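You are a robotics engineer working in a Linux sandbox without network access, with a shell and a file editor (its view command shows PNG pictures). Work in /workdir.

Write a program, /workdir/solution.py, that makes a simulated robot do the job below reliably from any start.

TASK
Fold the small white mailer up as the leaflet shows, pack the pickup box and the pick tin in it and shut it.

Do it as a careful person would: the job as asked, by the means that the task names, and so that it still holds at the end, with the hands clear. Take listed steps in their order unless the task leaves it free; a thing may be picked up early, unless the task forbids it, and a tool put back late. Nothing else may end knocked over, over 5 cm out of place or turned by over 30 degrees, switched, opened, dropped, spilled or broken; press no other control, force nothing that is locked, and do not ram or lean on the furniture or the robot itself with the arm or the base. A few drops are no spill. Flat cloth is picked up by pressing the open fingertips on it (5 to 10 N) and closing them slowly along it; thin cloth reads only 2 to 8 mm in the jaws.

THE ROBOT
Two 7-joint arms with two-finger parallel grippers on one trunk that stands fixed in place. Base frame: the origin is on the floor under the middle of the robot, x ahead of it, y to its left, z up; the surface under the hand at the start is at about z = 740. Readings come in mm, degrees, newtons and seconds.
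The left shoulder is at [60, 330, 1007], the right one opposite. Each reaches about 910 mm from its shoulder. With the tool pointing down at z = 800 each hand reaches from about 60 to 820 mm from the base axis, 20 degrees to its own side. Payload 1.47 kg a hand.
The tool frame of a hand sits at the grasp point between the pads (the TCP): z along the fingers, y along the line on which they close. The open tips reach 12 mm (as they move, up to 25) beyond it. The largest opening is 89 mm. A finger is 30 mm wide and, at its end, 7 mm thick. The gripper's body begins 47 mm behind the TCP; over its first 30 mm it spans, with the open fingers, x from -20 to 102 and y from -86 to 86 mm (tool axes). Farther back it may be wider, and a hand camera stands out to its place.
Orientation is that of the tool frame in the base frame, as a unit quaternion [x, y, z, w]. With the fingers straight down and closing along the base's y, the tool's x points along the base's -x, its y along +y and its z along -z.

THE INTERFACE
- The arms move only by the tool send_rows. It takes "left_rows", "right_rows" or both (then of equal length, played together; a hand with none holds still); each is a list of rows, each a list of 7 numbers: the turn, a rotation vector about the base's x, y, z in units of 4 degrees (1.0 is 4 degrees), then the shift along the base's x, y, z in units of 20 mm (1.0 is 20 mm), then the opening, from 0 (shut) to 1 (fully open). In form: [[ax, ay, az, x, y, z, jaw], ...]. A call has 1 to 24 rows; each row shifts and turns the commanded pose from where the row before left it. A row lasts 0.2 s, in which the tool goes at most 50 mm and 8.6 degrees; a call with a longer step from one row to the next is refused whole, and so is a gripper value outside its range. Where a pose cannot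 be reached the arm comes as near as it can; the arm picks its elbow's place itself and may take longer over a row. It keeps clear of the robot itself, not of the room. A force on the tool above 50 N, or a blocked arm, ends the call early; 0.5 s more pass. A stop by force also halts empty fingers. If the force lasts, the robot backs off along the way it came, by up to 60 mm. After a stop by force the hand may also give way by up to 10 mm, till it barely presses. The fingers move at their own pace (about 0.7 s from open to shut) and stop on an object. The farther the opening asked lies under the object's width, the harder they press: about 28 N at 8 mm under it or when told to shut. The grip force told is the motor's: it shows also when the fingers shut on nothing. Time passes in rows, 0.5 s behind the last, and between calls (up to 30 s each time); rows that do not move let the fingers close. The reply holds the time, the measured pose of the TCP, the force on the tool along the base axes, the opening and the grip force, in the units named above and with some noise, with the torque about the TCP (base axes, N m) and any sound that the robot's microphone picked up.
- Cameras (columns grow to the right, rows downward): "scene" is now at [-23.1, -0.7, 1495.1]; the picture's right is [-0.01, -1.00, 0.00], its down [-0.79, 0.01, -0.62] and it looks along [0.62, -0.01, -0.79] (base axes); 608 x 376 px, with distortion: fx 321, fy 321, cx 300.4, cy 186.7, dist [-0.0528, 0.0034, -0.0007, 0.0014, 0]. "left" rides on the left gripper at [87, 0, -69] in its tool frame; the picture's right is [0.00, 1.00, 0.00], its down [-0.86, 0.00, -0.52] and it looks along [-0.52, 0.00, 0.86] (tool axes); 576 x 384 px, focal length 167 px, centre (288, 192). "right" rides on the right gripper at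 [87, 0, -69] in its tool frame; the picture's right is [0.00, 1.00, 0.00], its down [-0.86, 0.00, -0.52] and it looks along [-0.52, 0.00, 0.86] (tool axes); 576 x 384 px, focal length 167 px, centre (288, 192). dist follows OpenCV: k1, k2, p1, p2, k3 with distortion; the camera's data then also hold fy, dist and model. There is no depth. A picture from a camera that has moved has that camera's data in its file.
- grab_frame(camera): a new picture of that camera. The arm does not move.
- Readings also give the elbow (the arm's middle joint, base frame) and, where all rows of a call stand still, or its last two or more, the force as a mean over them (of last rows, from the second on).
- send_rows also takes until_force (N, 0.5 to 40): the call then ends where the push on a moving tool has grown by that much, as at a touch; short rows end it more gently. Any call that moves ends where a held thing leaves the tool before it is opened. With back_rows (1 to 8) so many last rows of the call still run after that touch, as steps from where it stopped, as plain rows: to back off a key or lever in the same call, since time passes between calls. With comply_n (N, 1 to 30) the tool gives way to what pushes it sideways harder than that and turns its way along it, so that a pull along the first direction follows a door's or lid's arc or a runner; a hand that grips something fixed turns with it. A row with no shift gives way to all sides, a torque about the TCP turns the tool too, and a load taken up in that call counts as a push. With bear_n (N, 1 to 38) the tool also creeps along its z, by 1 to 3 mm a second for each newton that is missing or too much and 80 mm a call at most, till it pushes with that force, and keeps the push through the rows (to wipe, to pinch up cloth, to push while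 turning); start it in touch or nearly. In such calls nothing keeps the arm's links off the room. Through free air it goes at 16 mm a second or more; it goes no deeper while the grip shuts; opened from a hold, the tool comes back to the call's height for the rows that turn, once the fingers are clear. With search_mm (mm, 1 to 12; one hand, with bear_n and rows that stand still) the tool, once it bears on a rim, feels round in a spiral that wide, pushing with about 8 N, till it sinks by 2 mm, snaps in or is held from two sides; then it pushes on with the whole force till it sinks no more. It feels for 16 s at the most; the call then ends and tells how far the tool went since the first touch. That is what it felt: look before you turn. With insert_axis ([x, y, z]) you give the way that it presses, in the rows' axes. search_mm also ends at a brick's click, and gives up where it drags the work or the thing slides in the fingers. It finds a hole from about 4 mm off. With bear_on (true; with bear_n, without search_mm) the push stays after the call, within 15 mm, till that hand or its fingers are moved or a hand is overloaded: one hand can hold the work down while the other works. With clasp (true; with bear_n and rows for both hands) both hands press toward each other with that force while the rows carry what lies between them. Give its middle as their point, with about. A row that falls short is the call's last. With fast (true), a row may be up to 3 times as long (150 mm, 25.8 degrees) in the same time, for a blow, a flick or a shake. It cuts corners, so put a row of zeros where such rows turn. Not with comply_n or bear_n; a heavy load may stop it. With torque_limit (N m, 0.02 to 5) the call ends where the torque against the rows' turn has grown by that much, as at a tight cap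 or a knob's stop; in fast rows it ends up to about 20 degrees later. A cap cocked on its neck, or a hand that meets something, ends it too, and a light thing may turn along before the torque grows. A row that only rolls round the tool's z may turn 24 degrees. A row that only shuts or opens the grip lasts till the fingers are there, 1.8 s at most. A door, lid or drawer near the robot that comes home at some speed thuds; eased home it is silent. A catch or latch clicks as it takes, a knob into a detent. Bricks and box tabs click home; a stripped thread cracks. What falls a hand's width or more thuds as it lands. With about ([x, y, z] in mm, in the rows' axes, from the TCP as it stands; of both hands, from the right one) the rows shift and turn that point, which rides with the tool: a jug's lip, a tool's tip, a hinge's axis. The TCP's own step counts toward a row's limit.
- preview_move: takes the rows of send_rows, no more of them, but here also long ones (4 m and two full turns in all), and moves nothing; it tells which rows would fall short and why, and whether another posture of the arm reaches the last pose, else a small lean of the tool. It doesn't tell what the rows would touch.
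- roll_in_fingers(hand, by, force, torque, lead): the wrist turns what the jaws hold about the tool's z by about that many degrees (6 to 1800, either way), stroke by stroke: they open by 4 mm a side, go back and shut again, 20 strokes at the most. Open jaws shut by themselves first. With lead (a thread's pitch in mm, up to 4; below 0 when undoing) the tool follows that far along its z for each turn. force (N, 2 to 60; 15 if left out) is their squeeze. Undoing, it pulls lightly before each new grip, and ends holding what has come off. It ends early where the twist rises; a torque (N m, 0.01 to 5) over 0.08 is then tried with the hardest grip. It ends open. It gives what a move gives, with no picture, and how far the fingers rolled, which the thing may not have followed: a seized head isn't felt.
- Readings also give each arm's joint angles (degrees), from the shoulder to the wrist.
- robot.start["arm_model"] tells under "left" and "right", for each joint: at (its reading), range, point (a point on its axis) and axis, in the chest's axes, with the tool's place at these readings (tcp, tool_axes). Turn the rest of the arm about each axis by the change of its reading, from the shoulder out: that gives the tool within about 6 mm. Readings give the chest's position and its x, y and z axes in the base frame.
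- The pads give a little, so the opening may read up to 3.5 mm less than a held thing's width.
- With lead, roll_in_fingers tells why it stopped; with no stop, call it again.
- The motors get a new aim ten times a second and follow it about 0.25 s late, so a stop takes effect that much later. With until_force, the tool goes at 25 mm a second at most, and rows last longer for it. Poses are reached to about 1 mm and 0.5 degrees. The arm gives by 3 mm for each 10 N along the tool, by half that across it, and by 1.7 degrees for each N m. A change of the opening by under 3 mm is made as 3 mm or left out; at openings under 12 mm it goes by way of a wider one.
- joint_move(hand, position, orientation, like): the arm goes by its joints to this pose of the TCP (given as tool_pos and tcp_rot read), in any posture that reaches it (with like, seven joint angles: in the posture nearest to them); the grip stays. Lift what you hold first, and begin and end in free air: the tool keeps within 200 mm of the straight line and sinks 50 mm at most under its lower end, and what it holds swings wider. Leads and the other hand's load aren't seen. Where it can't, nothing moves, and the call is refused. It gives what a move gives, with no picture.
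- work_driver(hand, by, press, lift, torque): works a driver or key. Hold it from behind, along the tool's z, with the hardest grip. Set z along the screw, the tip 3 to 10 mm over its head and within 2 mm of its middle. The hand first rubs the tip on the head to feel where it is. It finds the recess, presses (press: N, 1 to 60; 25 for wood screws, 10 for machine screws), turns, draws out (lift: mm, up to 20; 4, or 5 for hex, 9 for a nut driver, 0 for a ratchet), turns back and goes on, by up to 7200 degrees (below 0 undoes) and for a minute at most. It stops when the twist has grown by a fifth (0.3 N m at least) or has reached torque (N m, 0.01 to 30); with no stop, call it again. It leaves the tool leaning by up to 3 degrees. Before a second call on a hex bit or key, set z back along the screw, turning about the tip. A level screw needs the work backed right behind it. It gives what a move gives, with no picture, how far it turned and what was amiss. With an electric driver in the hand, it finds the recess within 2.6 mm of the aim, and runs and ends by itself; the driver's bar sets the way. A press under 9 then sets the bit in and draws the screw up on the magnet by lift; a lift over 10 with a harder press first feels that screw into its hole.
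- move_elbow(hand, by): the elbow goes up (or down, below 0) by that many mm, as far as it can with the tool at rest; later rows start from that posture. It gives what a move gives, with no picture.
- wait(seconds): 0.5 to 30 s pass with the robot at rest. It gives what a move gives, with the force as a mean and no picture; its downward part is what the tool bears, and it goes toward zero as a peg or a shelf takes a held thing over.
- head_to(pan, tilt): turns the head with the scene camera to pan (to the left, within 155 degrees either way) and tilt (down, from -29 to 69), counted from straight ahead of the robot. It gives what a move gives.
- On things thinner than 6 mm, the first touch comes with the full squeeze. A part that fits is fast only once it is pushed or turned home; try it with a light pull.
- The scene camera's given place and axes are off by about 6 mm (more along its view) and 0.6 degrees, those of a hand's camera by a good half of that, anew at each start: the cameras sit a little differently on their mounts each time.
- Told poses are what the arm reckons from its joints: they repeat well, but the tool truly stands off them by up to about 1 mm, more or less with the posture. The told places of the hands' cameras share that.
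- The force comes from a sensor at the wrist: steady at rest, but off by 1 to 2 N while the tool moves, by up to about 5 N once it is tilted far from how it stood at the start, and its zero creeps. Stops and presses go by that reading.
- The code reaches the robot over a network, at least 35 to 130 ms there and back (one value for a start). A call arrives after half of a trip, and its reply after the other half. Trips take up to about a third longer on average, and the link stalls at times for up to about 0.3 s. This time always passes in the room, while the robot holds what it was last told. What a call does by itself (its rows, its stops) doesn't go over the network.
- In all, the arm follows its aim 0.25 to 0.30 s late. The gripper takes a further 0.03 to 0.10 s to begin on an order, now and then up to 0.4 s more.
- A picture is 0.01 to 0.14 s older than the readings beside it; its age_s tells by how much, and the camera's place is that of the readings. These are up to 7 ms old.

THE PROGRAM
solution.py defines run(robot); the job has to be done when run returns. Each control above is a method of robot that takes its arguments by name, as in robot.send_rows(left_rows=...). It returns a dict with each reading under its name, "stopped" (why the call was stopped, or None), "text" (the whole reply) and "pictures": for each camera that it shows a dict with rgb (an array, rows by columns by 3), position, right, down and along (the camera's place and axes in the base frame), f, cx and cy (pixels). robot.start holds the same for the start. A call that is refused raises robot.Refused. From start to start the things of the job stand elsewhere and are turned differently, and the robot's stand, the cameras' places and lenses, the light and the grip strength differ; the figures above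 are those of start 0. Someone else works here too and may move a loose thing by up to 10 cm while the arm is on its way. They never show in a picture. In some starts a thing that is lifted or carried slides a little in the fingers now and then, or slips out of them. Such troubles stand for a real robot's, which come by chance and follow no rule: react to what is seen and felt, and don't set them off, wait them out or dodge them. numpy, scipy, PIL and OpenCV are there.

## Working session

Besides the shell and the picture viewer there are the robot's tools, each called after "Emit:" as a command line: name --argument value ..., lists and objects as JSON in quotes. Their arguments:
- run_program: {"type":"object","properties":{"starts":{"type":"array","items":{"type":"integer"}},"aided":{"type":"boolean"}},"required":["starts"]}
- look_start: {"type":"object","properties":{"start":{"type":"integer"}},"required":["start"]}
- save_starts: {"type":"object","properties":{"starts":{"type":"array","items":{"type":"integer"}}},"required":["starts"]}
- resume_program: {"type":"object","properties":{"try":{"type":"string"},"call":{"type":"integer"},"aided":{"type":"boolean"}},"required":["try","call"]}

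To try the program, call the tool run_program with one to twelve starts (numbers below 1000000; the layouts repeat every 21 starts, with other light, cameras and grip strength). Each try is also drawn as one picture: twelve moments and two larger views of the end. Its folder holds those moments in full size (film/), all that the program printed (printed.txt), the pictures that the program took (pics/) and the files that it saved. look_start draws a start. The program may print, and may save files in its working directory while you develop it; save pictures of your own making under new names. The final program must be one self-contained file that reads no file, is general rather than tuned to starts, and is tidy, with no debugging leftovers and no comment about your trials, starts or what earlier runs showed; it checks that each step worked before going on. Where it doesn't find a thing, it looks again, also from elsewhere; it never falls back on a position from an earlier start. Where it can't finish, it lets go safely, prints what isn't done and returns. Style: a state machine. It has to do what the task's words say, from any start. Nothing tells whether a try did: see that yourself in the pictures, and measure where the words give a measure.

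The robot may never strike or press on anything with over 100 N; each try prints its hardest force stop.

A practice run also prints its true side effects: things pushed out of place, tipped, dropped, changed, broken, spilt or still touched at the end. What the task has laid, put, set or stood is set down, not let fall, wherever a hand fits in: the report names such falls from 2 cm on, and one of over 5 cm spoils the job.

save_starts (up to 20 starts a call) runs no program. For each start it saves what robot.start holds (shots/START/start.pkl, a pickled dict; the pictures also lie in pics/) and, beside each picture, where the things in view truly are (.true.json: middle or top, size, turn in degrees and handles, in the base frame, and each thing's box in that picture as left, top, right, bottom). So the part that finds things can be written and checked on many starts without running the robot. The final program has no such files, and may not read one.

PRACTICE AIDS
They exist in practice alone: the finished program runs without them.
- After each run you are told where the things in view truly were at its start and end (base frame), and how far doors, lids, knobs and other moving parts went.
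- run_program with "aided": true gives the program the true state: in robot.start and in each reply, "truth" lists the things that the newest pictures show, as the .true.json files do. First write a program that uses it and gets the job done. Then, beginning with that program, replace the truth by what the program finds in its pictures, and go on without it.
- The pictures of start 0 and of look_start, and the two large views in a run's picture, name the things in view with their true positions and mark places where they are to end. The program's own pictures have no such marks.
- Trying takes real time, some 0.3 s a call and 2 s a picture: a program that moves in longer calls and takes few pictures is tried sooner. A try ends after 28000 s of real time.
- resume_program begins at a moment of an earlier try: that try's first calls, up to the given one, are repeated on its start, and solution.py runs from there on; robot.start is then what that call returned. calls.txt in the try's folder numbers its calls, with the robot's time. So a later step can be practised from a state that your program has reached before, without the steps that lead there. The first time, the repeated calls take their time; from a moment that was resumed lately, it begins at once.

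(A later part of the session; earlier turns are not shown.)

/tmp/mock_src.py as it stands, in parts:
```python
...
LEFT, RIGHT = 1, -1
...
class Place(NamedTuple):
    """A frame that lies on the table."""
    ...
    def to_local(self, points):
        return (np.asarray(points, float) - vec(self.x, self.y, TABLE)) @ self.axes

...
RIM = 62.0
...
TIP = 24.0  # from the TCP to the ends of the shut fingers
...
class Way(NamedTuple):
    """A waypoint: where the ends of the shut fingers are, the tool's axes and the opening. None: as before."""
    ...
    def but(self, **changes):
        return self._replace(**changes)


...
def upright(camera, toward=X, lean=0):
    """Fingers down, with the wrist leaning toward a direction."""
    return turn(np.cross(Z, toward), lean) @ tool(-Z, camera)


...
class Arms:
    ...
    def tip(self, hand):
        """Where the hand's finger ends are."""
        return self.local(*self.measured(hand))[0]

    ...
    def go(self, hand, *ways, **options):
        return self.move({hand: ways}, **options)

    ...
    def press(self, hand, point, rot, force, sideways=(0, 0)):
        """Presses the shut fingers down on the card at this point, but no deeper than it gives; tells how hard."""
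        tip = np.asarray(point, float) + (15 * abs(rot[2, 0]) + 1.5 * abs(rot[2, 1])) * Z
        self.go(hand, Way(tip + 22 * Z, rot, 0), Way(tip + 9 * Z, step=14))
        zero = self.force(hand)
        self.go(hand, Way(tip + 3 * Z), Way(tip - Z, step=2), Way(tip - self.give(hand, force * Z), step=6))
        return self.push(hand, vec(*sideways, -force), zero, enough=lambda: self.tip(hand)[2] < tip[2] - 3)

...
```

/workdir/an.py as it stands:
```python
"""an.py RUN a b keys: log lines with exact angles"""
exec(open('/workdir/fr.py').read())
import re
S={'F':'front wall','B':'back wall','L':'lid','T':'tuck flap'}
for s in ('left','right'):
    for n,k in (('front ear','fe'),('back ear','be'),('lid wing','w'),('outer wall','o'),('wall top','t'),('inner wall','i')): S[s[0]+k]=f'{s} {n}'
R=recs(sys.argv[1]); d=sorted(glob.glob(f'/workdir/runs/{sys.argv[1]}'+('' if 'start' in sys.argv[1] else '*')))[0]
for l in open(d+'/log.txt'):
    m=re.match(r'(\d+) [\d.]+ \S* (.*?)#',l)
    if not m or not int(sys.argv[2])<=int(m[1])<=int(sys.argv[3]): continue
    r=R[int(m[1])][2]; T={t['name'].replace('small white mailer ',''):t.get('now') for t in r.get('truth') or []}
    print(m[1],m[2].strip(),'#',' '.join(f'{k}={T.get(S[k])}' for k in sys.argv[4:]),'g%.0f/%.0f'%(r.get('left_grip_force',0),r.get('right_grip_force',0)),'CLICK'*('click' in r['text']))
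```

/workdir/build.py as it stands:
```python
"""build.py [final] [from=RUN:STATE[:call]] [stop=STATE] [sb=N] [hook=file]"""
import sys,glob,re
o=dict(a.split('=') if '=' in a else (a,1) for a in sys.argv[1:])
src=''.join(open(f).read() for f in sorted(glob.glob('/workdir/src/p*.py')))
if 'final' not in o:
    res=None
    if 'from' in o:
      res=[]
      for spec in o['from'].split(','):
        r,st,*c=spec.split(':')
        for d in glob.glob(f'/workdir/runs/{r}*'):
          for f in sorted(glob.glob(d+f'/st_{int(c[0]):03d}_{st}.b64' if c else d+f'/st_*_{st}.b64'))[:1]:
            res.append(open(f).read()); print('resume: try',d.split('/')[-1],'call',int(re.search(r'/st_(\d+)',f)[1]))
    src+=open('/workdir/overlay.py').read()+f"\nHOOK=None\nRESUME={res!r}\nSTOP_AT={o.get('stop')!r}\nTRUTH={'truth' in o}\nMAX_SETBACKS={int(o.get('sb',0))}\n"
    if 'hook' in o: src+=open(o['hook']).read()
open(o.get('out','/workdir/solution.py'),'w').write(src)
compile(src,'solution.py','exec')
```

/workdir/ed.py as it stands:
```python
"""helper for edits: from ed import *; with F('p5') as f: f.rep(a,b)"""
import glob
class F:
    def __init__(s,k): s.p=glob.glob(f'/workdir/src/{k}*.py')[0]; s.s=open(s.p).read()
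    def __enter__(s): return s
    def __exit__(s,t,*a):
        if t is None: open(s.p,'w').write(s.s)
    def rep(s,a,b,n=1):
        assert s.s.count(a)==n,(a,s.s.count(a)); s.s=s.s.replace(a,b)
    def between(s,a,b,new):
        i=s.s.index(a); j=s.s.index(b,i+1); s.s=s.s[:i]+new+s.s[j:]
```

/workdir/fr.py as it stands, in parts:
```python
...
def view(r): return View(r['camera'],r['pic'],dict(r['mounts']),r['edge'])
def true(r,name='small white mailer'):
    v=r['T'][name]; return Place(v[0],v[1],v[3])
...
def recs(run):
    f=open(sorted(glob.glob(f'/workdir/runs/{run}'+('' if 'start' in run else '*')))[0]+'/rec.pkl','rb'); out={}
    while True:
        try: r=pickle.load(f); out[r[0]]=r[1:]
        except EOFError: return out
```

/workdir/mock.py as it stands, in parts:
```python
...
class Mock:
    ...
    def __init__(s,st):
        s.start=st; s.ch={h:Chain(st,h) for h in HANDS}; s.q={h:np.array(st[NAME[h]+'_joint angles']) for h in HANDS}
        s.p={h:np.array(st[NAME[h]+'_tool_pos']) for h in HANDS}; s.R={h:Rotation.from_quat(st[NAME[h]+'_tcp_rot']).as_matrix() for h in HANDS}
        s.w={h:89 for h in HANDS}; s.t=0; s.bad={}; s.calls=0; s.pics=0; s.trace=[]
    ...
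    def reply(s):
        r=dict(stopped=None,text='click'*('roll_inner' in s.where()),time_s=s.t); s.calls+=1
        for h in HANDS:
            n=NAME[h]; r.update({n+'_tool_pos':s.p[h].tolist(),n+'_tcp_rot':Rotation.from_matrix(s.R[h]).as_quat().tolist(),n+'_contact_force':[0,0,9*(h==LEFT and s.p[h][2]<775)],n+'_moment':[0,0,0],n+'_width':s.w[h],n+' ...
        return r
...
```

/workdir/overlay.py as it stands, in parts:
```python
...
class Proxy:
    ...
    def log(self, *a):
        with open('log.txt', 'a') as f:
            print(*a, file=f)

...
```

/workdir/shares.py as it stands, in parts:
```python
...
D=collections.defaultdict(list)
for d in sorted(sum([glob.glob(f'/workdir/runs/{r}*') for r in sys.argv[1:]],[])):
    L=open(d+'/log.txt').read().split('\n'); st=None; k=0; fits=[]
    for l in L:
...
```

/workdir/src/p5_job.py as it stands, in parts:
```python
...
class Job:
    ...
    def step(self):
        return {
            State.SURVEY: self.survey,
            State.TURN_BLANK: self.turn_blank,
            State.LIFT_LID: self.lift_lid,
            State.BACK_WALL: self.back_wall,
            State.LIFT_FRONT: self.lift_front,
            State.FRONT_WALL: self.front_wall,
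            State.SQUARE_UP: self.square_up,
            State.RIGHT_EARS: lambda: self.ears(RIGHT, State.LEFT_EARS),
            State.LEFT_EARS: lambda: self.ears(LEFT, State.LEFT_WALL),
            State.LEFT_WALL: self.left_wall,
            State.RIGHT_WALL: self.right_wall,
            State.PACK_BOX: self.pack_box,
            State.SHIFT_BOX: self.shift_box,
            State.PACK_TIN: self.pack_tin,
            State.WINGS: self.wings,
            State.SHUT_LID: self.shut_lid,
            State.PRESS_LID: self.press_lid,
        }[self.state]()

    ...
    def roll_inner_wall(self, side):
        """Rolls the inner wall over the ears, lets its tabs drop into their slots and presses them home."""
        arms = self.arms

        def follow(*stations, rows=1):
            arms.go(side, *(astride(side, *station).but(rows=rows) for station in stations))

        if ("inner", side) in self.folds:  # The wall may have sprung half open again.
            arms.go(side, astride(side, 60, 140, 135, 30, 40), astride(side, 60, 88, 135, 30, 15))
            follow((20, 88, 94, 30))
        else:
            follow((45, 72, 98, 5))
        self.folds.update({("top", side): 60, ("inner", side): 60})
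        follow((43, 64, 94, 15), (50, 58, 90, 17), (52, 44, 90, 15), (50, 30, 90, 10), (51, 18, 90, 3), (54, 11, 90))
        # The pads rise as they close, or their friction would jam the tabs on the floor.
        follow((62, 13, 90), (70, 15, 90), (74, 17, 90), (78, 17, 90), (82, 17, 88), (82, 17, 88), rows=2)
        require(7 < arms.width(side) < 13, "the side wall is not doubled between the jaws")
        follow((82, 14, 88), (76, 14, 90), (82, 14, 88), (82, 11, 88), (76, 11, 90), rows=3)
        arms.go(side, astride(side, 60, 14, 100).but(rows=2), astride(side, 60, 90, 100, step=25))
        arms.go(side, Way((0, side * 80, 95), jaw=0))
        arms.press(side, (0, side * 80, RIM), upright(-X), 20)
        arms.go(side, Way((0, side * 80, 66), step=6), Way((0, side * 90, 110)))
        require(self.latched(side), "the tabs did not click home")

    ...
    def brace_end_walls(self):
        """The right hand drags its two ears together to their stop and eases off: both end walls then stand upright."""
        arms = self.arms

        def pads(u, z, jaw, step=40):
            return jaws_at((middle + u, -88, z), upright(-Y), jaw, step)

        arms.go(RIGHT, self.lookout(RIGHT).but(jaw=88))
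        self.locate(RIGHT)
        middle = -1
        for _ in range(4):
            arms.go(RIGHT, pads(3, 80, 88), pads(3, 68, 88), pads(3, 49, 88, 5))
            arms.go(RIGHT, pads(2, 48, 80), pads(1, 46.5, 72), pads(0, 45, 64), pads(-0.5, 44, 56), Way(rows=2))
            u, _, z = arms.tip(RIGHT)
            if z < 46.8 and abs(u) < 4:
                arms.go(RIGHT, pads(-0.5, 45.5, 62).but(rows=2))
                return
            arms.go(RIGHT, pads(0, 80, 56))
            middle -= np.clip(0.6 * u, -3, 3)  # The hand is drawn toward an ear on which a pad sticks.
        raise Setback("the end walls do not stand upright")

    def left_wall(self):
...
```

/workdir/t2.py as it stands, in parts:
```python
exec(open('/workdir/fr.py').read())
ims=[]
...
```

```bash
cd /workdir && cat > seat.py <<'EOF'
exec(open('/workdir/fr.py').read())
import re
rows=[]
for d in sorted(sum([glob.glob(f'/workdir/runs/{r}*') for r in sys.argv[1:]],[])):
    name=d.split('/')[-1]; R=recs(name)
    L=[l for l in open(d+'/log.txt')]
    for side,st,h in ((1,'left_wall','left'),(-1,'right_wall','right')):
        ns=[int(l.split()[0]) for l in L if re.match(rf'\d+ [\d.]+ {st}:\d+>roll_inner_wall:\d+ ',l)]
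        M=None; top=None; out=[]
        for n in sorted(R):
            r=R[n][2]; T={t['name'].replace('small white mailer ',''):t for t in r.get('truth') or []}
            if 'small white mailer' in T: t=T['small white mailer']; M=Place(t['centre'][0],t['centre'][1],t['yaw']+90)
            if h+' wall top' in T: top=T[h+' wall top']['now']
            if n in ns:
                Rm=Rotation.from_quat(r[h+'_tcp_rot']).as_matrix(); p=M.to_local(r[h+'_tool_pos']+TIP*Rm[:,2]); f=np.array(r[h+'_contact_force'])@M.axes
                if r[h+'_width']<2 and p[2]<75: out.append((side*p[1],p[2],f[2],top,'click' in r['text']))
        if out: rows.append((out[0][0],name,h[0],out,top))
for w,name,h,out,top in sorted(rows):
    print('%.1f'%w,name,h,'n%d'%len(out),'first w%.1f z%.1f F%.0f top%.0f'%out[min(1,len(out)-1)][:4],'last w%.1f z%.1f F%.0f top%.0f'%out[-1][:4],'end %.0f'%top, ''.join('c' if o[4] else '.' for o in out))
EOF
python3 seat.py 067 068 069
```

```text
74.3 069_start58 r n2 first w74.9 z55.6 F1 top80 last w74.9 z55.6 F1 top80 end 80 ..
75.8 069_start47 r n2 first w74.4 z54.9 F4 top84 last w74.4 z54.9 F4 top84 end 84 .c
77.2 069_start54 r n3 first w76.0 z60.6 F14 top84 last w74.2 z54.8 F8 top91 end 91 .c.
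77.3 068_start25 r n6 first w78.5 z63.2 F9 top81 last w78.4 z60.7 F16 top95 end 93 .c....
77.9 068_start21 r n3 first w75.9 z60.2 F13 top83 last w74.1 z57.5 F5 top88 end 91 .c.
78.1 068_start35 r n6 first w78.2 z61.7 F13 top81 last w77.8 z60.0 F17 top95 end 94 .c....
78.1 069_start66 r n4 first w76.4 z60.2 F14 top82 last w74.4 z54.3 F10 top91 end 91 .c..
78.2 067_start12 r n4 first w77.2 z61.1 F12 top81 last w73.8 z54.4 F10 top90 end 90 .c..
78.8 069_start57 r n6 first w78.1 z62.6 F11 top81 last w78.1 z60.4 F16 top92 end 92 .c....
78.8 068_start24 r n6 first w78.6 z61.4 F14 top82 last w77.6 z59.7 F18 top95 end 94 .c....
78.8 067_start7 r n6 first w78.7 z61.7 F12 top81 last w78.6 z59.8 F16 top93 end 92 .c....
78.9 069_start55 r n6 first w80.4 z61.9 F13 top83 last w80.3 z60.7 F17 top90 end 90 .c....
79.0 069_start77 r n6 first w78.8 z61.7 F13 top84 last w78.9 z60.6 F17 top91 end 90 .c....
79.0 068_start17 r n6 first w79.2 z62.1 F12 top80 last w80.0 z61.0 F18 top95 end 93 .c....
79.0 068_start22 r n6 first w79.7 z61.8 F14 top85 last w79.8 z60.7 F17 top90 end 89 .c....
79.1 068_start7 r n6 first w78.7 z60.8 F14 top86 last w78.7 z59.5 F18 top95 end 93 .c....
79.1 067_start19 r n6 first w79.7 z61.9 F13 top82 last w79.1 z60.2 F18 top93 end 92 .c....
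79.2 067_start10 r n6 first w79.0 z61.9 F14 top81 last w79.0 z61.4 F16 top88 end 88 .c....
79.2 067_start17 r n6 first w79.1 z60.7 F16 top90 last w79.2 z59.9 F19 top95 end 94 .c....
79.2 068_start24 l n6 first w79.4 z61.8 F15 top83 last w79.0 z60.5 F17 top91 end 90 .c....
79.4 067_start9 r n6 first w78.9 z61.9 F13 top85 last w78.6 z60.0 F17 top95 end 93 .c....
79.4 068_start17 l n6 first w79.2 z61.1 F17 top90 last w78.9 z60.4 F19 top94 end 93 .c....
79.4 067_start16 l n6 first w79.0 z61.5 F15 top81 last w78.5 z60.2 F18 top93 end 92 .c....
79.5 067_start5 l n6 first w78.8 z62.4 F15 top84 last w78.7 z61.4 F18 top95 end 93 .c....
79.5 069_start51 r n6 first w79.7 z61.9 F14 top84 last w79.6 z61.1 F18 top92 end 91 .c....
79.5 069_start62 r n6 first w79.5 z62.3 F13 top81 last w79.6 z60.8 F18 top91 end 90 .c....
79.6 068_start29 l n6 first w79.3 z61.7 F15 top83 last w79.4 z60.1 F18 top93 end 92 .c....
79.6 067_start18 l n6 first w79.4 z62.3 F13 top81 last w79.0 z60.9 F16 top90 end 90 .c....
79.7 067_start13 l n6 first w79.2 z61.8 F14 top81 last w79.1 z59.9 F19 top94 end 92 .c....
79.7 069_start52 r n6 first w79.7 z61.6 F13 top86 last w79.5 z60.4 F18 top95 end 94 .c....
79.7 067_start7 l n6 first w79.5 z62.3 F14 top81 last w79.3 z61.0 F17 top91 end 91 .c....
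79.8 069_start57 l n6 first w79.4 z61.9 F14 top83 last w79.3 z60.9 F18 top91 end 90 .c....
79.9 069_start60 l n6 first w80.2 z62.3 F13 top82 last w80.0 z61.0 F18 top91 end 91 .c....
79.9 068_start35 l n6 first w79.2 z61.4 F15 top83 last w79.1 z60.0 F18 top93 end 91 .c....
79.9 068_start7 l n5 first w79.5 z61.7 F14 top85 last w78.8 z60.3 F19 top94 end 93 .c...
79.9 067_start17 l n6 first w79.3 z61.4 F16 top86 last w78.9 z60.4 F18 top94 end 93 .c....
79.9 069_start51 l n6 first w79.4 z61.7 F16 top85 last w79.2 z60.6 F18 top91 end 90 .c....
79.9 067_start16 r n6 first w80.0 z62.2 F11 top81 last w80.2 z61.3 F17 top87 end 87 .c....
79.9 069_start60 r n6 first w80.4 z63.0 F14 top81 last w80.2 z61.8 F17 top91 end 91 .c....
80.0 069_start69 r n6 first w80.1 z62.5 F12 top81 last w80.1 z61.6 F17 top87 end 87 .c....
80.0 067_start13 r n6 first w79.9 z62.1 F13 top81 last w80.6 z61.3 F17 top94 end 93 .c....
80.0 067_start0 r n6 first w79.7 z62.3 F15 top83 last w79.4 z61.4 F17 top92 end 91 .c....
80.0 069_start54 l n6 first w79.9 z61.9 F14 top81 last w79.6 z60.5 F18 top92 end 91 .c....
80.0 068_start32 r n6 first w80.5 z62.9 F10 top81 last w80.4 z62.0 F16 top90 end 89 .c....
80.0 068_start23 r n6 first w80.2 z62.4 F12 top81 last w80.7 z61.4 F16 top94 end 92 .c....
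80.1 068_start19 l n6 first w79.8 z61.7 F14 top84 last w79.5 z60.1 F18 top95 end 93 .c....
80.1 067_start12 l n6 first w79.7 z61.6 F15 top82 last w79.4 z60.2 F18 top93 end 92 .c....
80.1 068_start21 l n6 first w79.4 z62.1 F15 top85 last w78.7 z60.3 F18 top94 end 93 .c....
80.1 069_start52 l n6 first w79.9 z61.8 F14 top83 last w79.3 z60.2 F18 top94 end 93 .c....
80.2 067_start9 l n6 first w80.2 z61.8 F15 top84 last w79.8 z60.3 F19 top94 end 92 .c....
80.2 069_start55 l n6 first w80.4 z62.1 F16 top89 last w80.2 z61.1 F18 top95 end 93 .c....
80.3 069_start66 l n6 first w79.7 z62.1 F14 top84 last w79.4 z60.5 F18 top95 end 93 .c....
80.3 068_start25 l n6 first w79.4 z62.1 F14 top82 last w79.3 z61.0 F19 top93 end 92 .c....
80.4 067_start19 l n6 first w80.2 z61.5 F14 top83 last w79.7 z60.3 F18 top94 end 93 .c....
80.4 068_start27 r n6 first w79.4 z62.6 F15 top82 last w79.2 z61.8 F18 top93 end 92 .c....
80.4 067_start20 l n6 first w80.0 z61.7 F15 top83 last w79.7 z60.2 F18 top92 end 91 .c....
80.5 069_start69 l n6 first w79.9 z62.0 F16 top82 last w79.7 z60.7 F19 top91 end 90 .c....
80.6 067_start10 l n6 first w80.5 z62.0 F14 top82 last w80.2 z61.2 F17 top94 end 93 .c....
80.6 069_start62 l n6 first w80.7 z61.7 F17 top90 last w80.3 z61.2 F20 top95 end 93 .c....
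80.6 068_start22 l n6 first w80.1 z61.6 F16 top90 last w79.8 z61.0 F20 top95 end 93 .c....
80.7 068_start27 l n6 first w79.8 z61.8 F15 top83 last w79.7 z60.4 F19 top92 end 91 .c....
80.7 067_start0 l n6 first w80.6 z62.6 F16 top86 last w80.2 z61.8 F20 top95 end 93 .c....
80.8 067_start18 r n6 first w79.6 z61.9 F12 top82 last w79.6 z60.5 F17 top92 end 92 .c....
80.8 068_start19 r n6 first w80.7 z62.2 F14 top81 last w79.3 z61.4 F17 top88 end 88 .c....
80.8 067_start20 r n6 first w80.3 z61.9 F13 top81 last w80.1 z61.1 F18 top91 end 90 .c....
81.0 069_start77 l n6 first w81.0 z62.0 F14 top81 last w79.7 z60.3 F18 top90 end 90 .c....
81.0 068_start32 l n6 first w81.0 z62.0 F15 top84 last w80.8 z60.8 F19 top95 end 93 .c....
81.1 069_start47 l n5 first w80.8 z61.1 F17 top83 last w80.7 z60.4 F17 top89 end 89 .c...
81.1 068_start23 l n6 first w80.7 z62.2 F15 top88 last w80.7 z61.5 F18 top95 end 93 .c....
81.3 068_start29 r n6 first w81.3 z62.6 F12 top81 last w81.2 z61.7 F16 top90 end 90 .c....
81.5 067_start5 r n6 first w81.6 z62.8 F14 top83 last w81.5 z62.0 F18 top91 end 91 .c....
81.7 069_start58 l n6 first w81.2 z61.8 F14 top81 last w81.4 z61.0 F19 top95 end 93 .c....
```

```bash
cd /workdir && cat > e5.py <<'EOF'
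from ed import *
with F('p5') as f:
    f.rep('''        arms.go(side, Way((0, side * 80, 95), jaw=0))
        arms.press(side, (0, side * 80, RIM), upright(-X), 20)
        arms.go(side, Way((0, side * 80, 66), step=6), Way((0, side * 90, 110)))
''','''        for w in (82, 85):  # The finger slides off inward if the mailer has given way.
            arms.go(side, Way((0, side * w, 95), jaw=0))
            pressed = arms.press(side, (0, side * w, RIM), upright(-X), 20)
            arms.go(side, Way((0, side * w, 66), step=6), Way((0, side * 90, 110)))
            if pressed > 12:
                break
''')
    f.rep('''        for _ in range(4):
            arms.go(RIGHT, pads(3, 80, 88), pads(3, 68, 88), pads(3, 49, 88, 5))
            arms.go(RIGHT, pads(2, 48, 80), pads(1, 46.5, 72), pads(0, 45, 64), pads(-0.5, 44, 56), Way(rows=2))
            u, _, z = arms.tip(RIGHT)
            if z < 46.8 and abs(u) < 4:
                arms.go(RIGHT, pads(-0.5, 45.5, 62).but(rows=2))
                return
            arms.go(RIGHT, pads(0, 80, 56))
''','''        for _ in range(4):
            arms.go(RIGHT, pads(3, 80, 88), pads(3, 68, 88), pads(3, 49, 88, 5))
            route = [pads(2, 48, 80), pads(1, 46.5, 72), pads(0, 45, 64)]
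            for jaw in (56, 50, 44):  # The hand sinks once both pads are past the ears' shoulders.
                arms.go(RIGHT, *route, pads(-0.5, 44, jaw), Way(rows=2))
                (u, _, z), route = arms.tip(RIGHT), []
                if z < 46.8 and abs(u) < 4:
                    arms.go(RIGHT, pads(-0.5, 45.5, 62).but(rows=2))
                    return
            arms.go(RIGHT, pads(0, 80, 44))
''')
EOF
python3 e5.py && ls runs/069_start47/st_*WALL* && python3 build.py from=069_start47:LEFT_WALL stop=PACK_BOX sb=1; sed -n 120,200p overlay.py
```

```text
runs/069_start47/st_068_BACK_WALL.b64
runs/069_start47/st_087_FRONT_WALL.b64
runs/069_start47/st_154_LEFT_WALL.b64
runs/069_start47/st_195_LEFT_WALL.b64
runs/069_start47/st_237_LEFT_WALL.b64
runs/069_start47/st_302_LEFT_WALL.b64
runs/069_start47/st_361_RIGHT_WALL.b64
resume: try 069_start47 call 154
        d = dict(n=P.n, A=P.A, T=P.T, start={k: v for k, v in P.start.items() if k not in ('pictures', 'truth')},
                 job={k: v for k, v in self.__dict__.items() if k not in ('robot', 'arms')},
                 arms={k: v for k, v in self.arms.__dict__.items() if k not in ('robot', 'chains', 'reply')},
                 reply={k: v for k, v in self.arms.reply.items() if k not in ('pictures', 'truth')})
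        with open('st_%03d_%s.b64' % (P.n, self.state.name), 'w') as f:
            f.write(base64.b64encode(zlib.compress(pickle.dumps(plain(d)))).decode())
        P.log('=====', self.state.name, 'after call', P.n, ' '.join('%s=%.0f' % kv for kv in P.A.items() if abs(kv[1]) > 1))
        if self.state.name == STOP_AT or sum(self.setbacks.values()) > MAX_SETBACKS:
            print('stop before', self.state.name, 'call', P.n, 't', P.t, ' '.join('%s=%.0f' % kv for kv in P.A.items() if abs(kv[1]) > 1))
            raise SystemExit
        try:
            if HOOK: HOOK(self)
            return super().step()
        except (Setback, P.Refused) as e:
            P.log('!!!!! SETBACK', e)
            print('call', P.n, end=' ')
            raise

    def locate(self, *a, **k):
        old = self.mailer
        P = self.robot
        try:
            r = super().locate(*a, **k)
        except Setback:
            if not TRUTH: raise
            P.log('   locate FAILED')
            r = [self.view(NAME[h]) for h in a]
        t = P.true_place()
        if t:
            e = lambda p: f3([*t.to_local(vec(p.x, p.y, TABLE))[:2], wrap(p.yaw - t.yaw)])
            P.log('   locate: err', e(self.mailer), 'before', e(old), '' if 'small white mailer' in P.fresh else '(stale)')
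            if TRUTH and (t.distance(self.mailer) > 3 or abs(wrap(t.yaw - self.mailer.yaw)) > 1.5):
                self.mailer = self.arms.frame = t
                P.log('   locate REPLACED')
        return r


_fit = fit


def fit(views, faces, tint, place, *a, **k):
    r = _fit(views, faces, tint, place, *a, **k)
    with open('log.txt', 'a') as f:
        print('   fit', [v.camera for v in views], len(faces), f3(r[0]), 'share %.2f' % r[1], file=f)
    return r


def run(robot):
    if RESUME:
        ds = [rich(pickle.loads(zlib.decompress(base64.b64decode(r)))) for r in RESUME]
        d = min(ds, key=lambda d: sum(np.abs(np.subtract(d['reply'][k], robot.start[k])).sum() for k in ('left_tool_pos', 'right_tool_pos')))
        P = Proxy(robot, d['start'], d['n'])
        P.A, P.T = d['A'], d['T']
        job = DevJob(P)
        job.__dict__.update(d['job'])
        job.arms.__dict__.update(d['arms'])
        job.arms.reply = d['reply']
    else:
        P = Proxy(robot, robot.start, 0)
        job = DevJob(P)
    P.job = job
    try:
        job.run()
    except SystemExit:
        pass
    print('end t', P.t, 'calls', P.n, ' '.join('%s=%.0f' % kv for kv in P.A.items()))
```

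Emit:
resume_program --try "069_start47" --call 154 --aided true

```text
start 47: the program ran to its end; ended at 415 s after 70 calls; force stops 0; side effects: none; picture: runs/070_start47/film.png
truly, at the start (base frame, mm): small white mailer middle [603.0, -8.0, 741.0], turned -69.0 degrees; pickup box middle [653.0, 334.0, 749.0], turned -101.0 degrees; small white mailer inside top [606.0, -6.0, 743.0], turned -69.0 degrees; pick tin middle [602.0, -258.0, 748.0], turned -9.0 degrees; small white mailer right front ear middle [564.0, -139.0, 741.0], turned to -0.0 degrees (shut 90.0, open 0.0); small white mailer front wall middle [525.0, -37.0, 741.0], turned to 0.0 degrees (shut 90.0, open 0.0); small white mailer right outer wall middle [645.0, -118.0, 741.0], turned to -0.0 degrees (shut 90.0, open 0.0); small white mailer right wall top middle [656.0, -149.0, 741.0], turned to 0.0 degrees (shut 90.0, open 0.0); small white mailer right inner wall middle [668.0, -179.0, 741.0], turned to 0.0 degrees (shut 90.0, open 0.0); small white mailer left front ear middle [487.0, 64.0, 741.0], turned to -0.0 degrees (shut 90.0, open 0.0); small white mailer right back ear middle [718.0, -80.0, 741.0], turned to 0.0 degrees (shut 90.0, open 0.0); small white mailer back wall middle [681.0, 22.0, 741.0], turned to -0.0 degrees (shut 90.0, open 0.0); small white mailer left outer wall middle [561.0, 102.0, 741.0], turned to -0.0 degrees (shut 90.0, open 0.0); lamp jewel middle [498.0, -130.0, 585.0], turned -90.0 degrees; small white mailer left wall top middle [549.0, 133.0, 741.0], turned to 0.0 degrees (shut 90.0, open 0.0); fuse cap middle [498.0, -50.0, 587.0], turned -90.0 degrees
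truly, at the end (base frame, mm): small white mailer middle [500.0, -3.0, 741.0], turned -89.0 degrees; pickup box middle [653.0, 334.0, 749.0], turned -101.0 degrees; small white mailer inside top [504.0, -3.0, 743.0], turned -89.0 degrees; pick tin middle [636.0, -284.0, 748.0], turned -9.0 degrees; small white mailer left wall top middle [499.0, 82.0, 800.0], turned to 92.1 degrees (shut 90.0, open 0.0); small white mailer right wall top middle [501.0, -88.0, 800.0], turned to 93.8 degrees (shut 90.0, open 0.0); small white mailer right lid wing middle [575.0, -101.0, 850.0], turned to -1.4 degrees (shut 90.0, open 0.0); small white mailer left inner wall middle [499.0, 78.0, 771.0], turned to 87.2 degrees (shut 90.0, open 0.0); small white mailer left outer wall middle [499.0, 86.0, 771.0], turned to 89.5 degrees (shut 90.0, open 0.0); small white mailer right outer wall middle [501.0, -92.0, 771.0], turned to 89.5 degrees (shut 90.0, open 0.0); small white mailer right inner wall middle [501.0, -84.0, 771.0], turned to 85.5 degrees (shut 90.0, open 0.0); small white mailer front wall middle [446.0, -4.0, 771.0], turned to 89.9 degrees (shut 90.0, open 0.0); small white mailer lid middle [573.0, -2.0, 850.0], turned to -20.1 degrees (shut 90.0, open 0.0); small white mailer left lid wing middle [572.0, 96.0, 850.0], turned to 0.1 degrees (shut 90.0, open 0.0); small white mailer tuck flap middle [601.0, -2.0, 923.0], turned to 0.8 degrees (shut 90.0, open 0.0); small white mailer back wall middle [554.0, -2.0, 771.0], turned to 89.2 degrees (shut 90.0, open 0.0)
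truly, parts that move: small white mailer right front ear turns from 90 (shut) to 0 (open) degrees: -0 at the start, -41.6 to 152.1 on the way, 89.5 at the end; small white mailer front wall turns from 90 (shut) to 0 (open) degrees: 0 at the start, 0 to 151.3 on the way, 89.9 at the end; small white mailer right outer wall turns from 90 (shut) to 0 (open) degrees: -0 at the start, -1.7 to 90.4 on the way, 89.5 at the end; small white mailer right wall top turns from 90 (shut) to 0 (open) degrees: 0 at the start, 0 to 98.1 on the way, 93.8 at the end; small white mailer right inner wall turns from 90 (shut) to 0 (open) degrees: 0 at the start, 0 to 109.3 on the way, 85.5 at the end; small white mailer left front ear turns from 90 (shut) to 0 (open) degrees: -0 at the start, -41.6 to 151.9 on the way, 89.5 at the end; small white mailer right back ear turns from 90 (shut) to 0 (open) degrees: 0 at the start, -43.9 to 155.5 on the way, 89.5 at the end; small white mailer back wall turns from 90 (shut) to 0 (open) degrees: -0 at the start, -0.1 to 151.9 on the way, 89.2 at the end
stop before PACK_BOX call 224 t 415.1 lfe=90 ro=90 rbe=90 L=-20 B=88 F=90 lbe=90 rfe=90 lo=90 li=87 lt=92 ri=86 rt=94
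end t 415.1 calls 224 lfe=90 ro=90 rbe=90 T=1 L=-20 B=88 F=90 lbe=90 rfe=90 lo=90 li=87 lt=92 rw=-1 ri=86 rt=94
```

```bash
cd /workdir && python3 an.py 070_start47 172 192 F B rfe rbe lt li | cut -c1-200; python3 seat.py 070
```

```text
172 |R 1.1,-149.6,149.8 F-0.6,0.1,-0.7 w87.5 # F=85.9 B=66.9 rfe=76.6 rbe=78.4 lt=53.7 li=10.5 g0/0 
173 right # F=85.9 B=66.9 rfe=76.6 rbe=78.4 lt=53.7 li=10.5 g0/0 
174 |R 5.0,-86.4,40.4 F-0.1,0.2,5.6 w89.8 # F=None B=81.4 rfe=76.9 rbe=78.5 lt=54.4 li=9.7 g0/2 
175 |R 4.1,-86.2,47.4 F2.1,0.2,9.5 w58.1 # F=None B=92.6 rfe=76.8 rbe=79.7 lt=54.7 li=9.5 g0/2 
176 |R 1.6,-87.3,47.1 F-0.4,-1.0,3.3 w47.9 # F=None B=89.9 rfe=75.6 rbe=79.3 lt=54.3 li=9.2 g0/0 
177 |L -2.7,80.5,80.1 F-0.5,1.4,1.0 w50.2 |R 0.2,-86.7,46.0 F0.1,-1.1,7.5 w52.1 # F=None B=None rfe=76.1 rbe=79.9 lt=55.4 li=9.1 g0/1 
178 |R -0.5,-86.7,44.1 F-0.2,-0.5,6.5 w64.0 # F=None B=87.8 rfe=76.2 rbe=80.4 lt=55.4 li=9.1 g0/1 
179 |L 0.4,71.4,67.4 F0.1,1.7,1.1 w52.8 |r -0.4,-86.7,44.1 F-0.5,-0.9,6.8 w64.0 # F=None B=None rfe=76.2 rbe=80.4 lt=69.4 li=9.7 g0/1 
180 |L 0.3,73.0,10.9 F1.2,1.6,0.9 w34.6 # F=87.0 B=88.1 rfe=76.2 rbe=80.0 lt=99.1 li=52.8 g2/0 
181 |L 0.3,72.9,10.9 F0.7,2.7,0.4 w35.3 |R -0.3,-87.0,44.2 F-0.8,-0.7,6.7 w64.0 # F=87.0 B=88.1 rfe=76.3 rbe=80.1 lt=99.0 li=52.8 g2/1 
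182 |L 0.1,85.1,17.1 F0.4,-0.5,-2.3 w9.6 |r -0.0,-87.8,43.6 F-0.2,-0.4,5.3 w64.0 # F=87.0 B=88.1 rfe=75.8 rbe=79.9 lt=71.3 li=108.8 g17/0 
183 |L 0.6,83.1,11.9 F0.5,1.6,0.1 w13.5 |r -0.0,-87.6,43.7 F-0.2,0.0,5.4 w64.0 # F=86.8 B=88.1 rfe=74.8 rbe=79.4 lt=79.3 li=99.9 g0/0 
184 |L 0.4,79.8,89.3 F0.4,0.9,-0.3 w39.6 |r -0.0,-87.6,43.7 F-0.2,-0.2,5.3 w64.0 # F=None B=88.1 rfe=74.7 rbe=79.3 lt=79.4 li=99.8 g0/1 
185 |L 0.1,81.9,95.0 F0.3,0.6,-0.4 w0.0 |r -0.1,-87.6,43.7 F-0.5,-0.1,5.5 w64.0 # F=None B=88.1 rfe=74.6 rbe=79.3 lt=79.5 li=99.7 g20/0 
186 |L 0.6,81.6,71.3 F0.6,0.3,0.2 w0.0 |r -0.1,-87.6,43.7 F-0.4,-0.2,5.5 w64.0 # F=None B=88.1 rfe=74.6 rbe=79.2 lt=79.5 li=99.7 g20/1 
187 |L 0.5,81.5,62.2 F6.1,-2.8,14.4 w0.0 |r 0.1,-87.7,43.6 F0.1,0.1,4.8 w63.7 # F=None B=88.2 rfe=74.5 rbe=79.2 lt=83.9 li=95.4 g20/0 CLICK
188 |L 0.4,81.5,61.8 F5.8,-1.8,15.9 w0.0 |r -0.0,-87.7,43.5 F0.1,-0.0,5.0 w63.7 # F=None B=88.2 rfe=74.4 rbe=79.1 lt=86.9 li=92.3 g20/0 
189 |L 0.2,81.4,61.5 F2.0,-0.5,17.7 w0.0 |r 0.1,-87.7,43.6 F0.1,0.1,4.7 w63.7 # F=None B=88.2 rfe=74.4 rbe=79.1 lt=91.4 li=89.0 g20/0 
190 |L 0.1,81.4,61.5 F1.9,-0.6,17.8 w0.0 |r 0.1,-87.7,43.6 F0.1,-0.0,4.7 w63.7 # F=None B=88.2 rfe=74.3 rbe=79.1 lt=91.7 li=88.7 g21/0 
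191 |L 0.2,81.3,61.3 F3.2,-0.2,17.9 w0.0 |r 0.1,-87.7,43.5 F-0.1,-0.2,5.0 w63.7 # F=None B=88.2 rfe=74.3 rbe=79.0 lt=93.5 li=86.9 g20/0 
192 |L 0.7,89.7,109.9 F0.4,0.6,0.3 w0.0 |r 0.1,-87.7,43.5 F-0.0,-0.2,5.0 w64.0 # F=None B=88.3 rfe=74.2 rbe=78.9 lt=92.3 li=87.0 g20/0 
80.0 070_start47 r n6 first w80.6 z62.1 F12 top81 last w80.2 z60.9 F19 top95 end 94 .c....
82.6 070_start47 l n6 first w82.5 z62.2 F14 top84 last w82.3 z61.3 F18 top94 end 92 .c....
```

```bash
cd /workdir && ls && cat build.py | head -80 && wc -l src/*.py
```

```text
an.py
brace.py
build.py
cal.py
cal2.py
cal3.py
chk.py
cmp.py
e1.py
e2.py
e3.py
e4.py
e5.py
ed.py
ev.py
fitc.py
fr.py
geo.py
h1.py
h2.py
h3.py
h4.py
held.py
js.py
kin.py
latch.py
lg.py
lib.py
mk.py
mock.py
mont.py
ortho.py
overlay.py
pics
rec.py
runs
seat.py
shares.py
shots
show.py
solution.py
src
src_048
src_055
src_058
src_065
src_066
src_067
src_068
st.py
start0
t.py
t1.py
t2.py
t3.py
t4.py
t5.py
tab.py
top.py
tv.py
v
vf.py
"""build.py [final] [from=RUN:STATE[:call]] [stop=STATE] [sb=N] [hook=file]"""
import sys,glob,re
o=dict(a.split('=') if '=' in a else (a,1) for a in sys.argv[1:])
src=''.join(open(f).read() for f in sorted(glob.glob('/workdir/src/p*.py')))
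if 'final' not in o:
    res=None
    if 'from' in o:
      res=[]
      for spec in o['from'].split(','):
        r,st,*c=spec.split(':')
        for d in glob.glob(f'/workdir/runs/{r}*'):
          for f in sorted(glob.glob(d+f'/st_{int(c[0]):03d}_{st}.b64' if c else d+f'/st_*_{st}.b64'))[:1]:
            res.append(open(f).read()); print('resume: try',d.split('/')[-1],'call',int(re.search(r'/st_(\d+)',f)[1]))
    src+=open('/workdir/overlay.py').read()+f"\nHOOK=None\nRESUME={res!r}\nSTOP_AT={o.get('stop')!r}\nTRUTH={'truth' in o}\nMAX_SETBACKS={int(o.get('sb',0))}\n"
    if 'hook' in o: src+=open(o['hook']).read()
open(o.get('out','/workdir/solution.py'),'w').write(src)
compile(src,'solution.py','exec')
  172 src/p1_base.py
  268 src/p2_arms.py
  232 src/p3_eyes.py
  113 src/p4_plan.py
  873 src/p5_job.py
 1658 total
```

```bash
cd /workdir && cp -r src src_070 && python3 build.py final && wc -l solution.py && grep -n -i -E "truth|open\(|imwrite|pickle|overlay|HOOK" solution.py; tail -120 solution.py
```

```text
1658 solution.py
        self.look_from_above(-side)
        before, stop = self.mailer, against(vec(4, side * 92, 22), side * Y, upright(side * Y, side * Y, 38)).but(jaw=40)
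        arms.move({side: [stop.but(tip=stop.tip + (0, side * 50, 60)), stop.but(tip=stop.tip + side * 15 * Y),
                          stop.but(step=8)],
                   -side: [Way((4, -side * 28, 110), upright(-X), 0), Way((4, -side * 28, 45))]})
        arms.go(-side, Way((4, -side * 28, 9), step=5), until_force=6)
        z = arms.tip(-side)[2]
        if z > 18:
            self.box_side = -side
            raise Setback("the finger came down on the pickup box")
        arms.go(-side, Way((4, side * 15, z), step=8), Way((4, side * 7, z + 3)))
        arms.go(side, Way(stop.tip + side * 20 * Y), Way((0, side * 240, 170), upright(side * Y), 0))
        require(self.lies_inside(-side, BOX) and self.mailer.distance(before) < 8, "the pickup box did not slide aside")
        return State.PACK_TIN

    def pack_tin(self):
        return State.WINGS if self.pack(TIN, 5, -16 * self.box_side) else State.SHIFT_BOX

    # ---- the lid

    def fold_wing(self, side):
        """Sweeps a wing round with the front pad and squeezes it against the lid."""
        def at(w, depth, opening, step=15):
            return beside_lid(side, 92, w, depth, opening, step=step)

        arc = [at(77.2 + 38 * cosd(a) + 1.5 * sind(a), 38 * sind(a) - 1.5 * cosd(a) - lag, 56)
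               for a, lag in ((0, 8), (25, 7), (50, 7), (75, 7), (95, 3), (115, 0))]
        self.arms.go(side, at(150, -14, 20, 40), at(114, -14, 20), *arc, at(48, 33, 54), at(44, 24, 36))
        self.arms.go(side, at(44, 17, 22).but(rows=2), at(44, 6.5, 8).but(jaw=0, rows=3))
        require(5.5 < self.arms.width(side) < 12, "the wing is not folded in the jaws")

    def leave_wing(self, side):
        """Lets the wing spring back slowly, and draws it on to a right angle."""
        self.arms.go(side, *(beside_lid(side, 92, *station) for station in (
            (46, 28, 38), (46, 45, 58), (47, 56, 70), (48, 38, 70, 40), (62, 40, 70, 40, 5), (62, 40, 70, 40),
            (54, 60, 70, 40), (150, 60, 70, 10, 30))))
        self.folds["wing", side] = 92

    def wings(self):
        arms = self.arms
        if "flap" in self.folds:
            return State.PRESS_LID
        self.park_both({LEFT: -160, RIGHT: -90})
        self.look_from_above(LEFT)
        arms.go(LEFT, Way((-30, 100, 130), jaw=40))
        arms.move({hand: [Way((-20, hand * 170, 130), upright(-hand * Y), 40)] for hand in HANDS})
        tilt = 90 - self.folds["lid"]
        arms.move({LEFT: [beside_lid(LEFT, tilt, 170, 20, 40, step=40)],
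                   RIGHT: [beside_lid(RIGHT, 92, 190, -14, 20, step=40)]})

        def pinch(angle, down=0):
            way = beside_lid(LEFT, angle, 62, 1.5, 3, step=40)
            return way.but(tip=way.tip - down * Z, jaw=0)

        arms.go(LEFT, beside_lid(LEFT, tilt, 62, 20, 40, step=30), pinch(tilt).but(rows=3))
        require(1.5 < arms.width(LEFT) < 12, "the lid is not in the jaws")

        # The lid is stood upright, and the mailer is drawn to where the left hand can reach over it.
        goal = Place(min(self.mailer.x, max(self.edge + 62, 480)), float(np.clip(self.mailer.y, 10, 40)))
        arms.move({LEFT: [pinch((tilt + 92) / 2, 1), pinch(92, 2), self.carried(pinch(92, 2), goal).but(step=15)],
                   RIGHT: [Way(), Way(), self.carried(arms.aim(RIGHT), goal)]})
        self.mailer = arms.frame = goal
        self.fold_wing(RIGHT)
        arms.shift(RIGHT, -2 * Z)
        arms.go(LEFT, beside_lid(LEFT, 92, 62, 20, 40), beside_lid(LEFT, 92, 150, 20, 40, step=40))
        self.fold_wing(LEFT)
        self.leave_wing(LEFT)
        return State.SHUT_LID

    def shut_lid(self):
        arms = self.arms

        def rear_pad(fold, clear, slope, step=15):
            point = on_flap(92, fold, 37, clear)
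            return spanning(point, point - 40 * backward(slope), step)

        def front_pad(fold, clear, slope):
            point = on_flap(92, fold, 33, clear)
            return spanning(point + 50 * backward(slope), point, 15)

        def on_top(tilt, slope, step=6):
            point = on_lid(tilt, 78, 0, -1.5)
            return spanning(point, point - 36 * backward(slope), step)

        # While the right hand keeps the lid up, the left creases the flap and takes it over.
        first = rear_pad(0, 20, 0, 40)
        arms.go(LEFT, Way(first.tip + (-40, 170, 0)), first.but(tip=first.tip + 120 * Y), first,
                *(rear_pad(*station) for station in ((0, 3, 0), (15, 0, 0), (30, 0, 0), (50, 0, 0), (70, 0, 0),
                                                     (85, 0, -8), (104, 0, -15))))
        arms.go(LEFT, rear_pad(75, 0, 0), rear_pad(50, 5, 5), rear_pad(40, 14, 8))
        arms.go(LEFT, front_pad(45, 12, 8), front_pad(60, 4, 8), front_pad(80, 0, 8), front_pad(95, 0, 8),
                over_crease(92, 108))
        self.leave_wing(RIGHT)

        # The right hand backs the mailer up as the left brings the lid down and the flap in behind the front wall.
        stop = against(vec(55.5, 0, 38), X, tool(vec(-0.55, 1.1, -1), X))
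        arms.go(RIGHT, stop.but(tip=stop.tip + (30, -150, 60)), Way(stop.tip + 20 * X), Way(stop.tip + 2 * X, step=10))
        arms.go(LEFT, *(over_crease(*station) for station in ((80, 110), (65, 110), (50, 113), (40, 115), (32, 116),
                                                              (26, 116), (21, 115))))
        self.folds.update(lid=90, flap=90)
        arms.go(LEFT, on_top(16, -27), on_top(10, -13), on_top(4, 4), on_top(0, 12), on_top(-4, 12).but(rows=3))
        arms.go(LEFT, on_top(10, 12), on_top(40, 12, 20), Way((0, 150, 170), upright(-Y)))
        arms.go(RIGHT, Way(stop.tip + (20, -40, 20)), Way(stop.tip + (10, -170, 100)))
        return State.PRESS_LID

    def press_lid(self):
        """Presses the lid home, feels whether it lies on the rim, and looks whether it stays shut."""
        arms = self.arms
        self.park_both({LEFT: -160, RIGHT: 90})
        self.look_from_above(LEFT, 170)
        arms.go(LEFT, Way((-30, 0, 150), jaw=0))
        arms.press(LEFT, (-30, 0, RIM), upright(-X), 7)
        require(arms.tip(LEFT)[2] < RIM + 4, "the lid does not go right down")
        require(self.bare([self.look_from_above(LEFT, 170)], {"lid": 50, "flap": 30}), "the lid sprang open")
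        self.park(LEFT, -160)
        return State.DONE


def run(robot):
    Job(robot).run()
```

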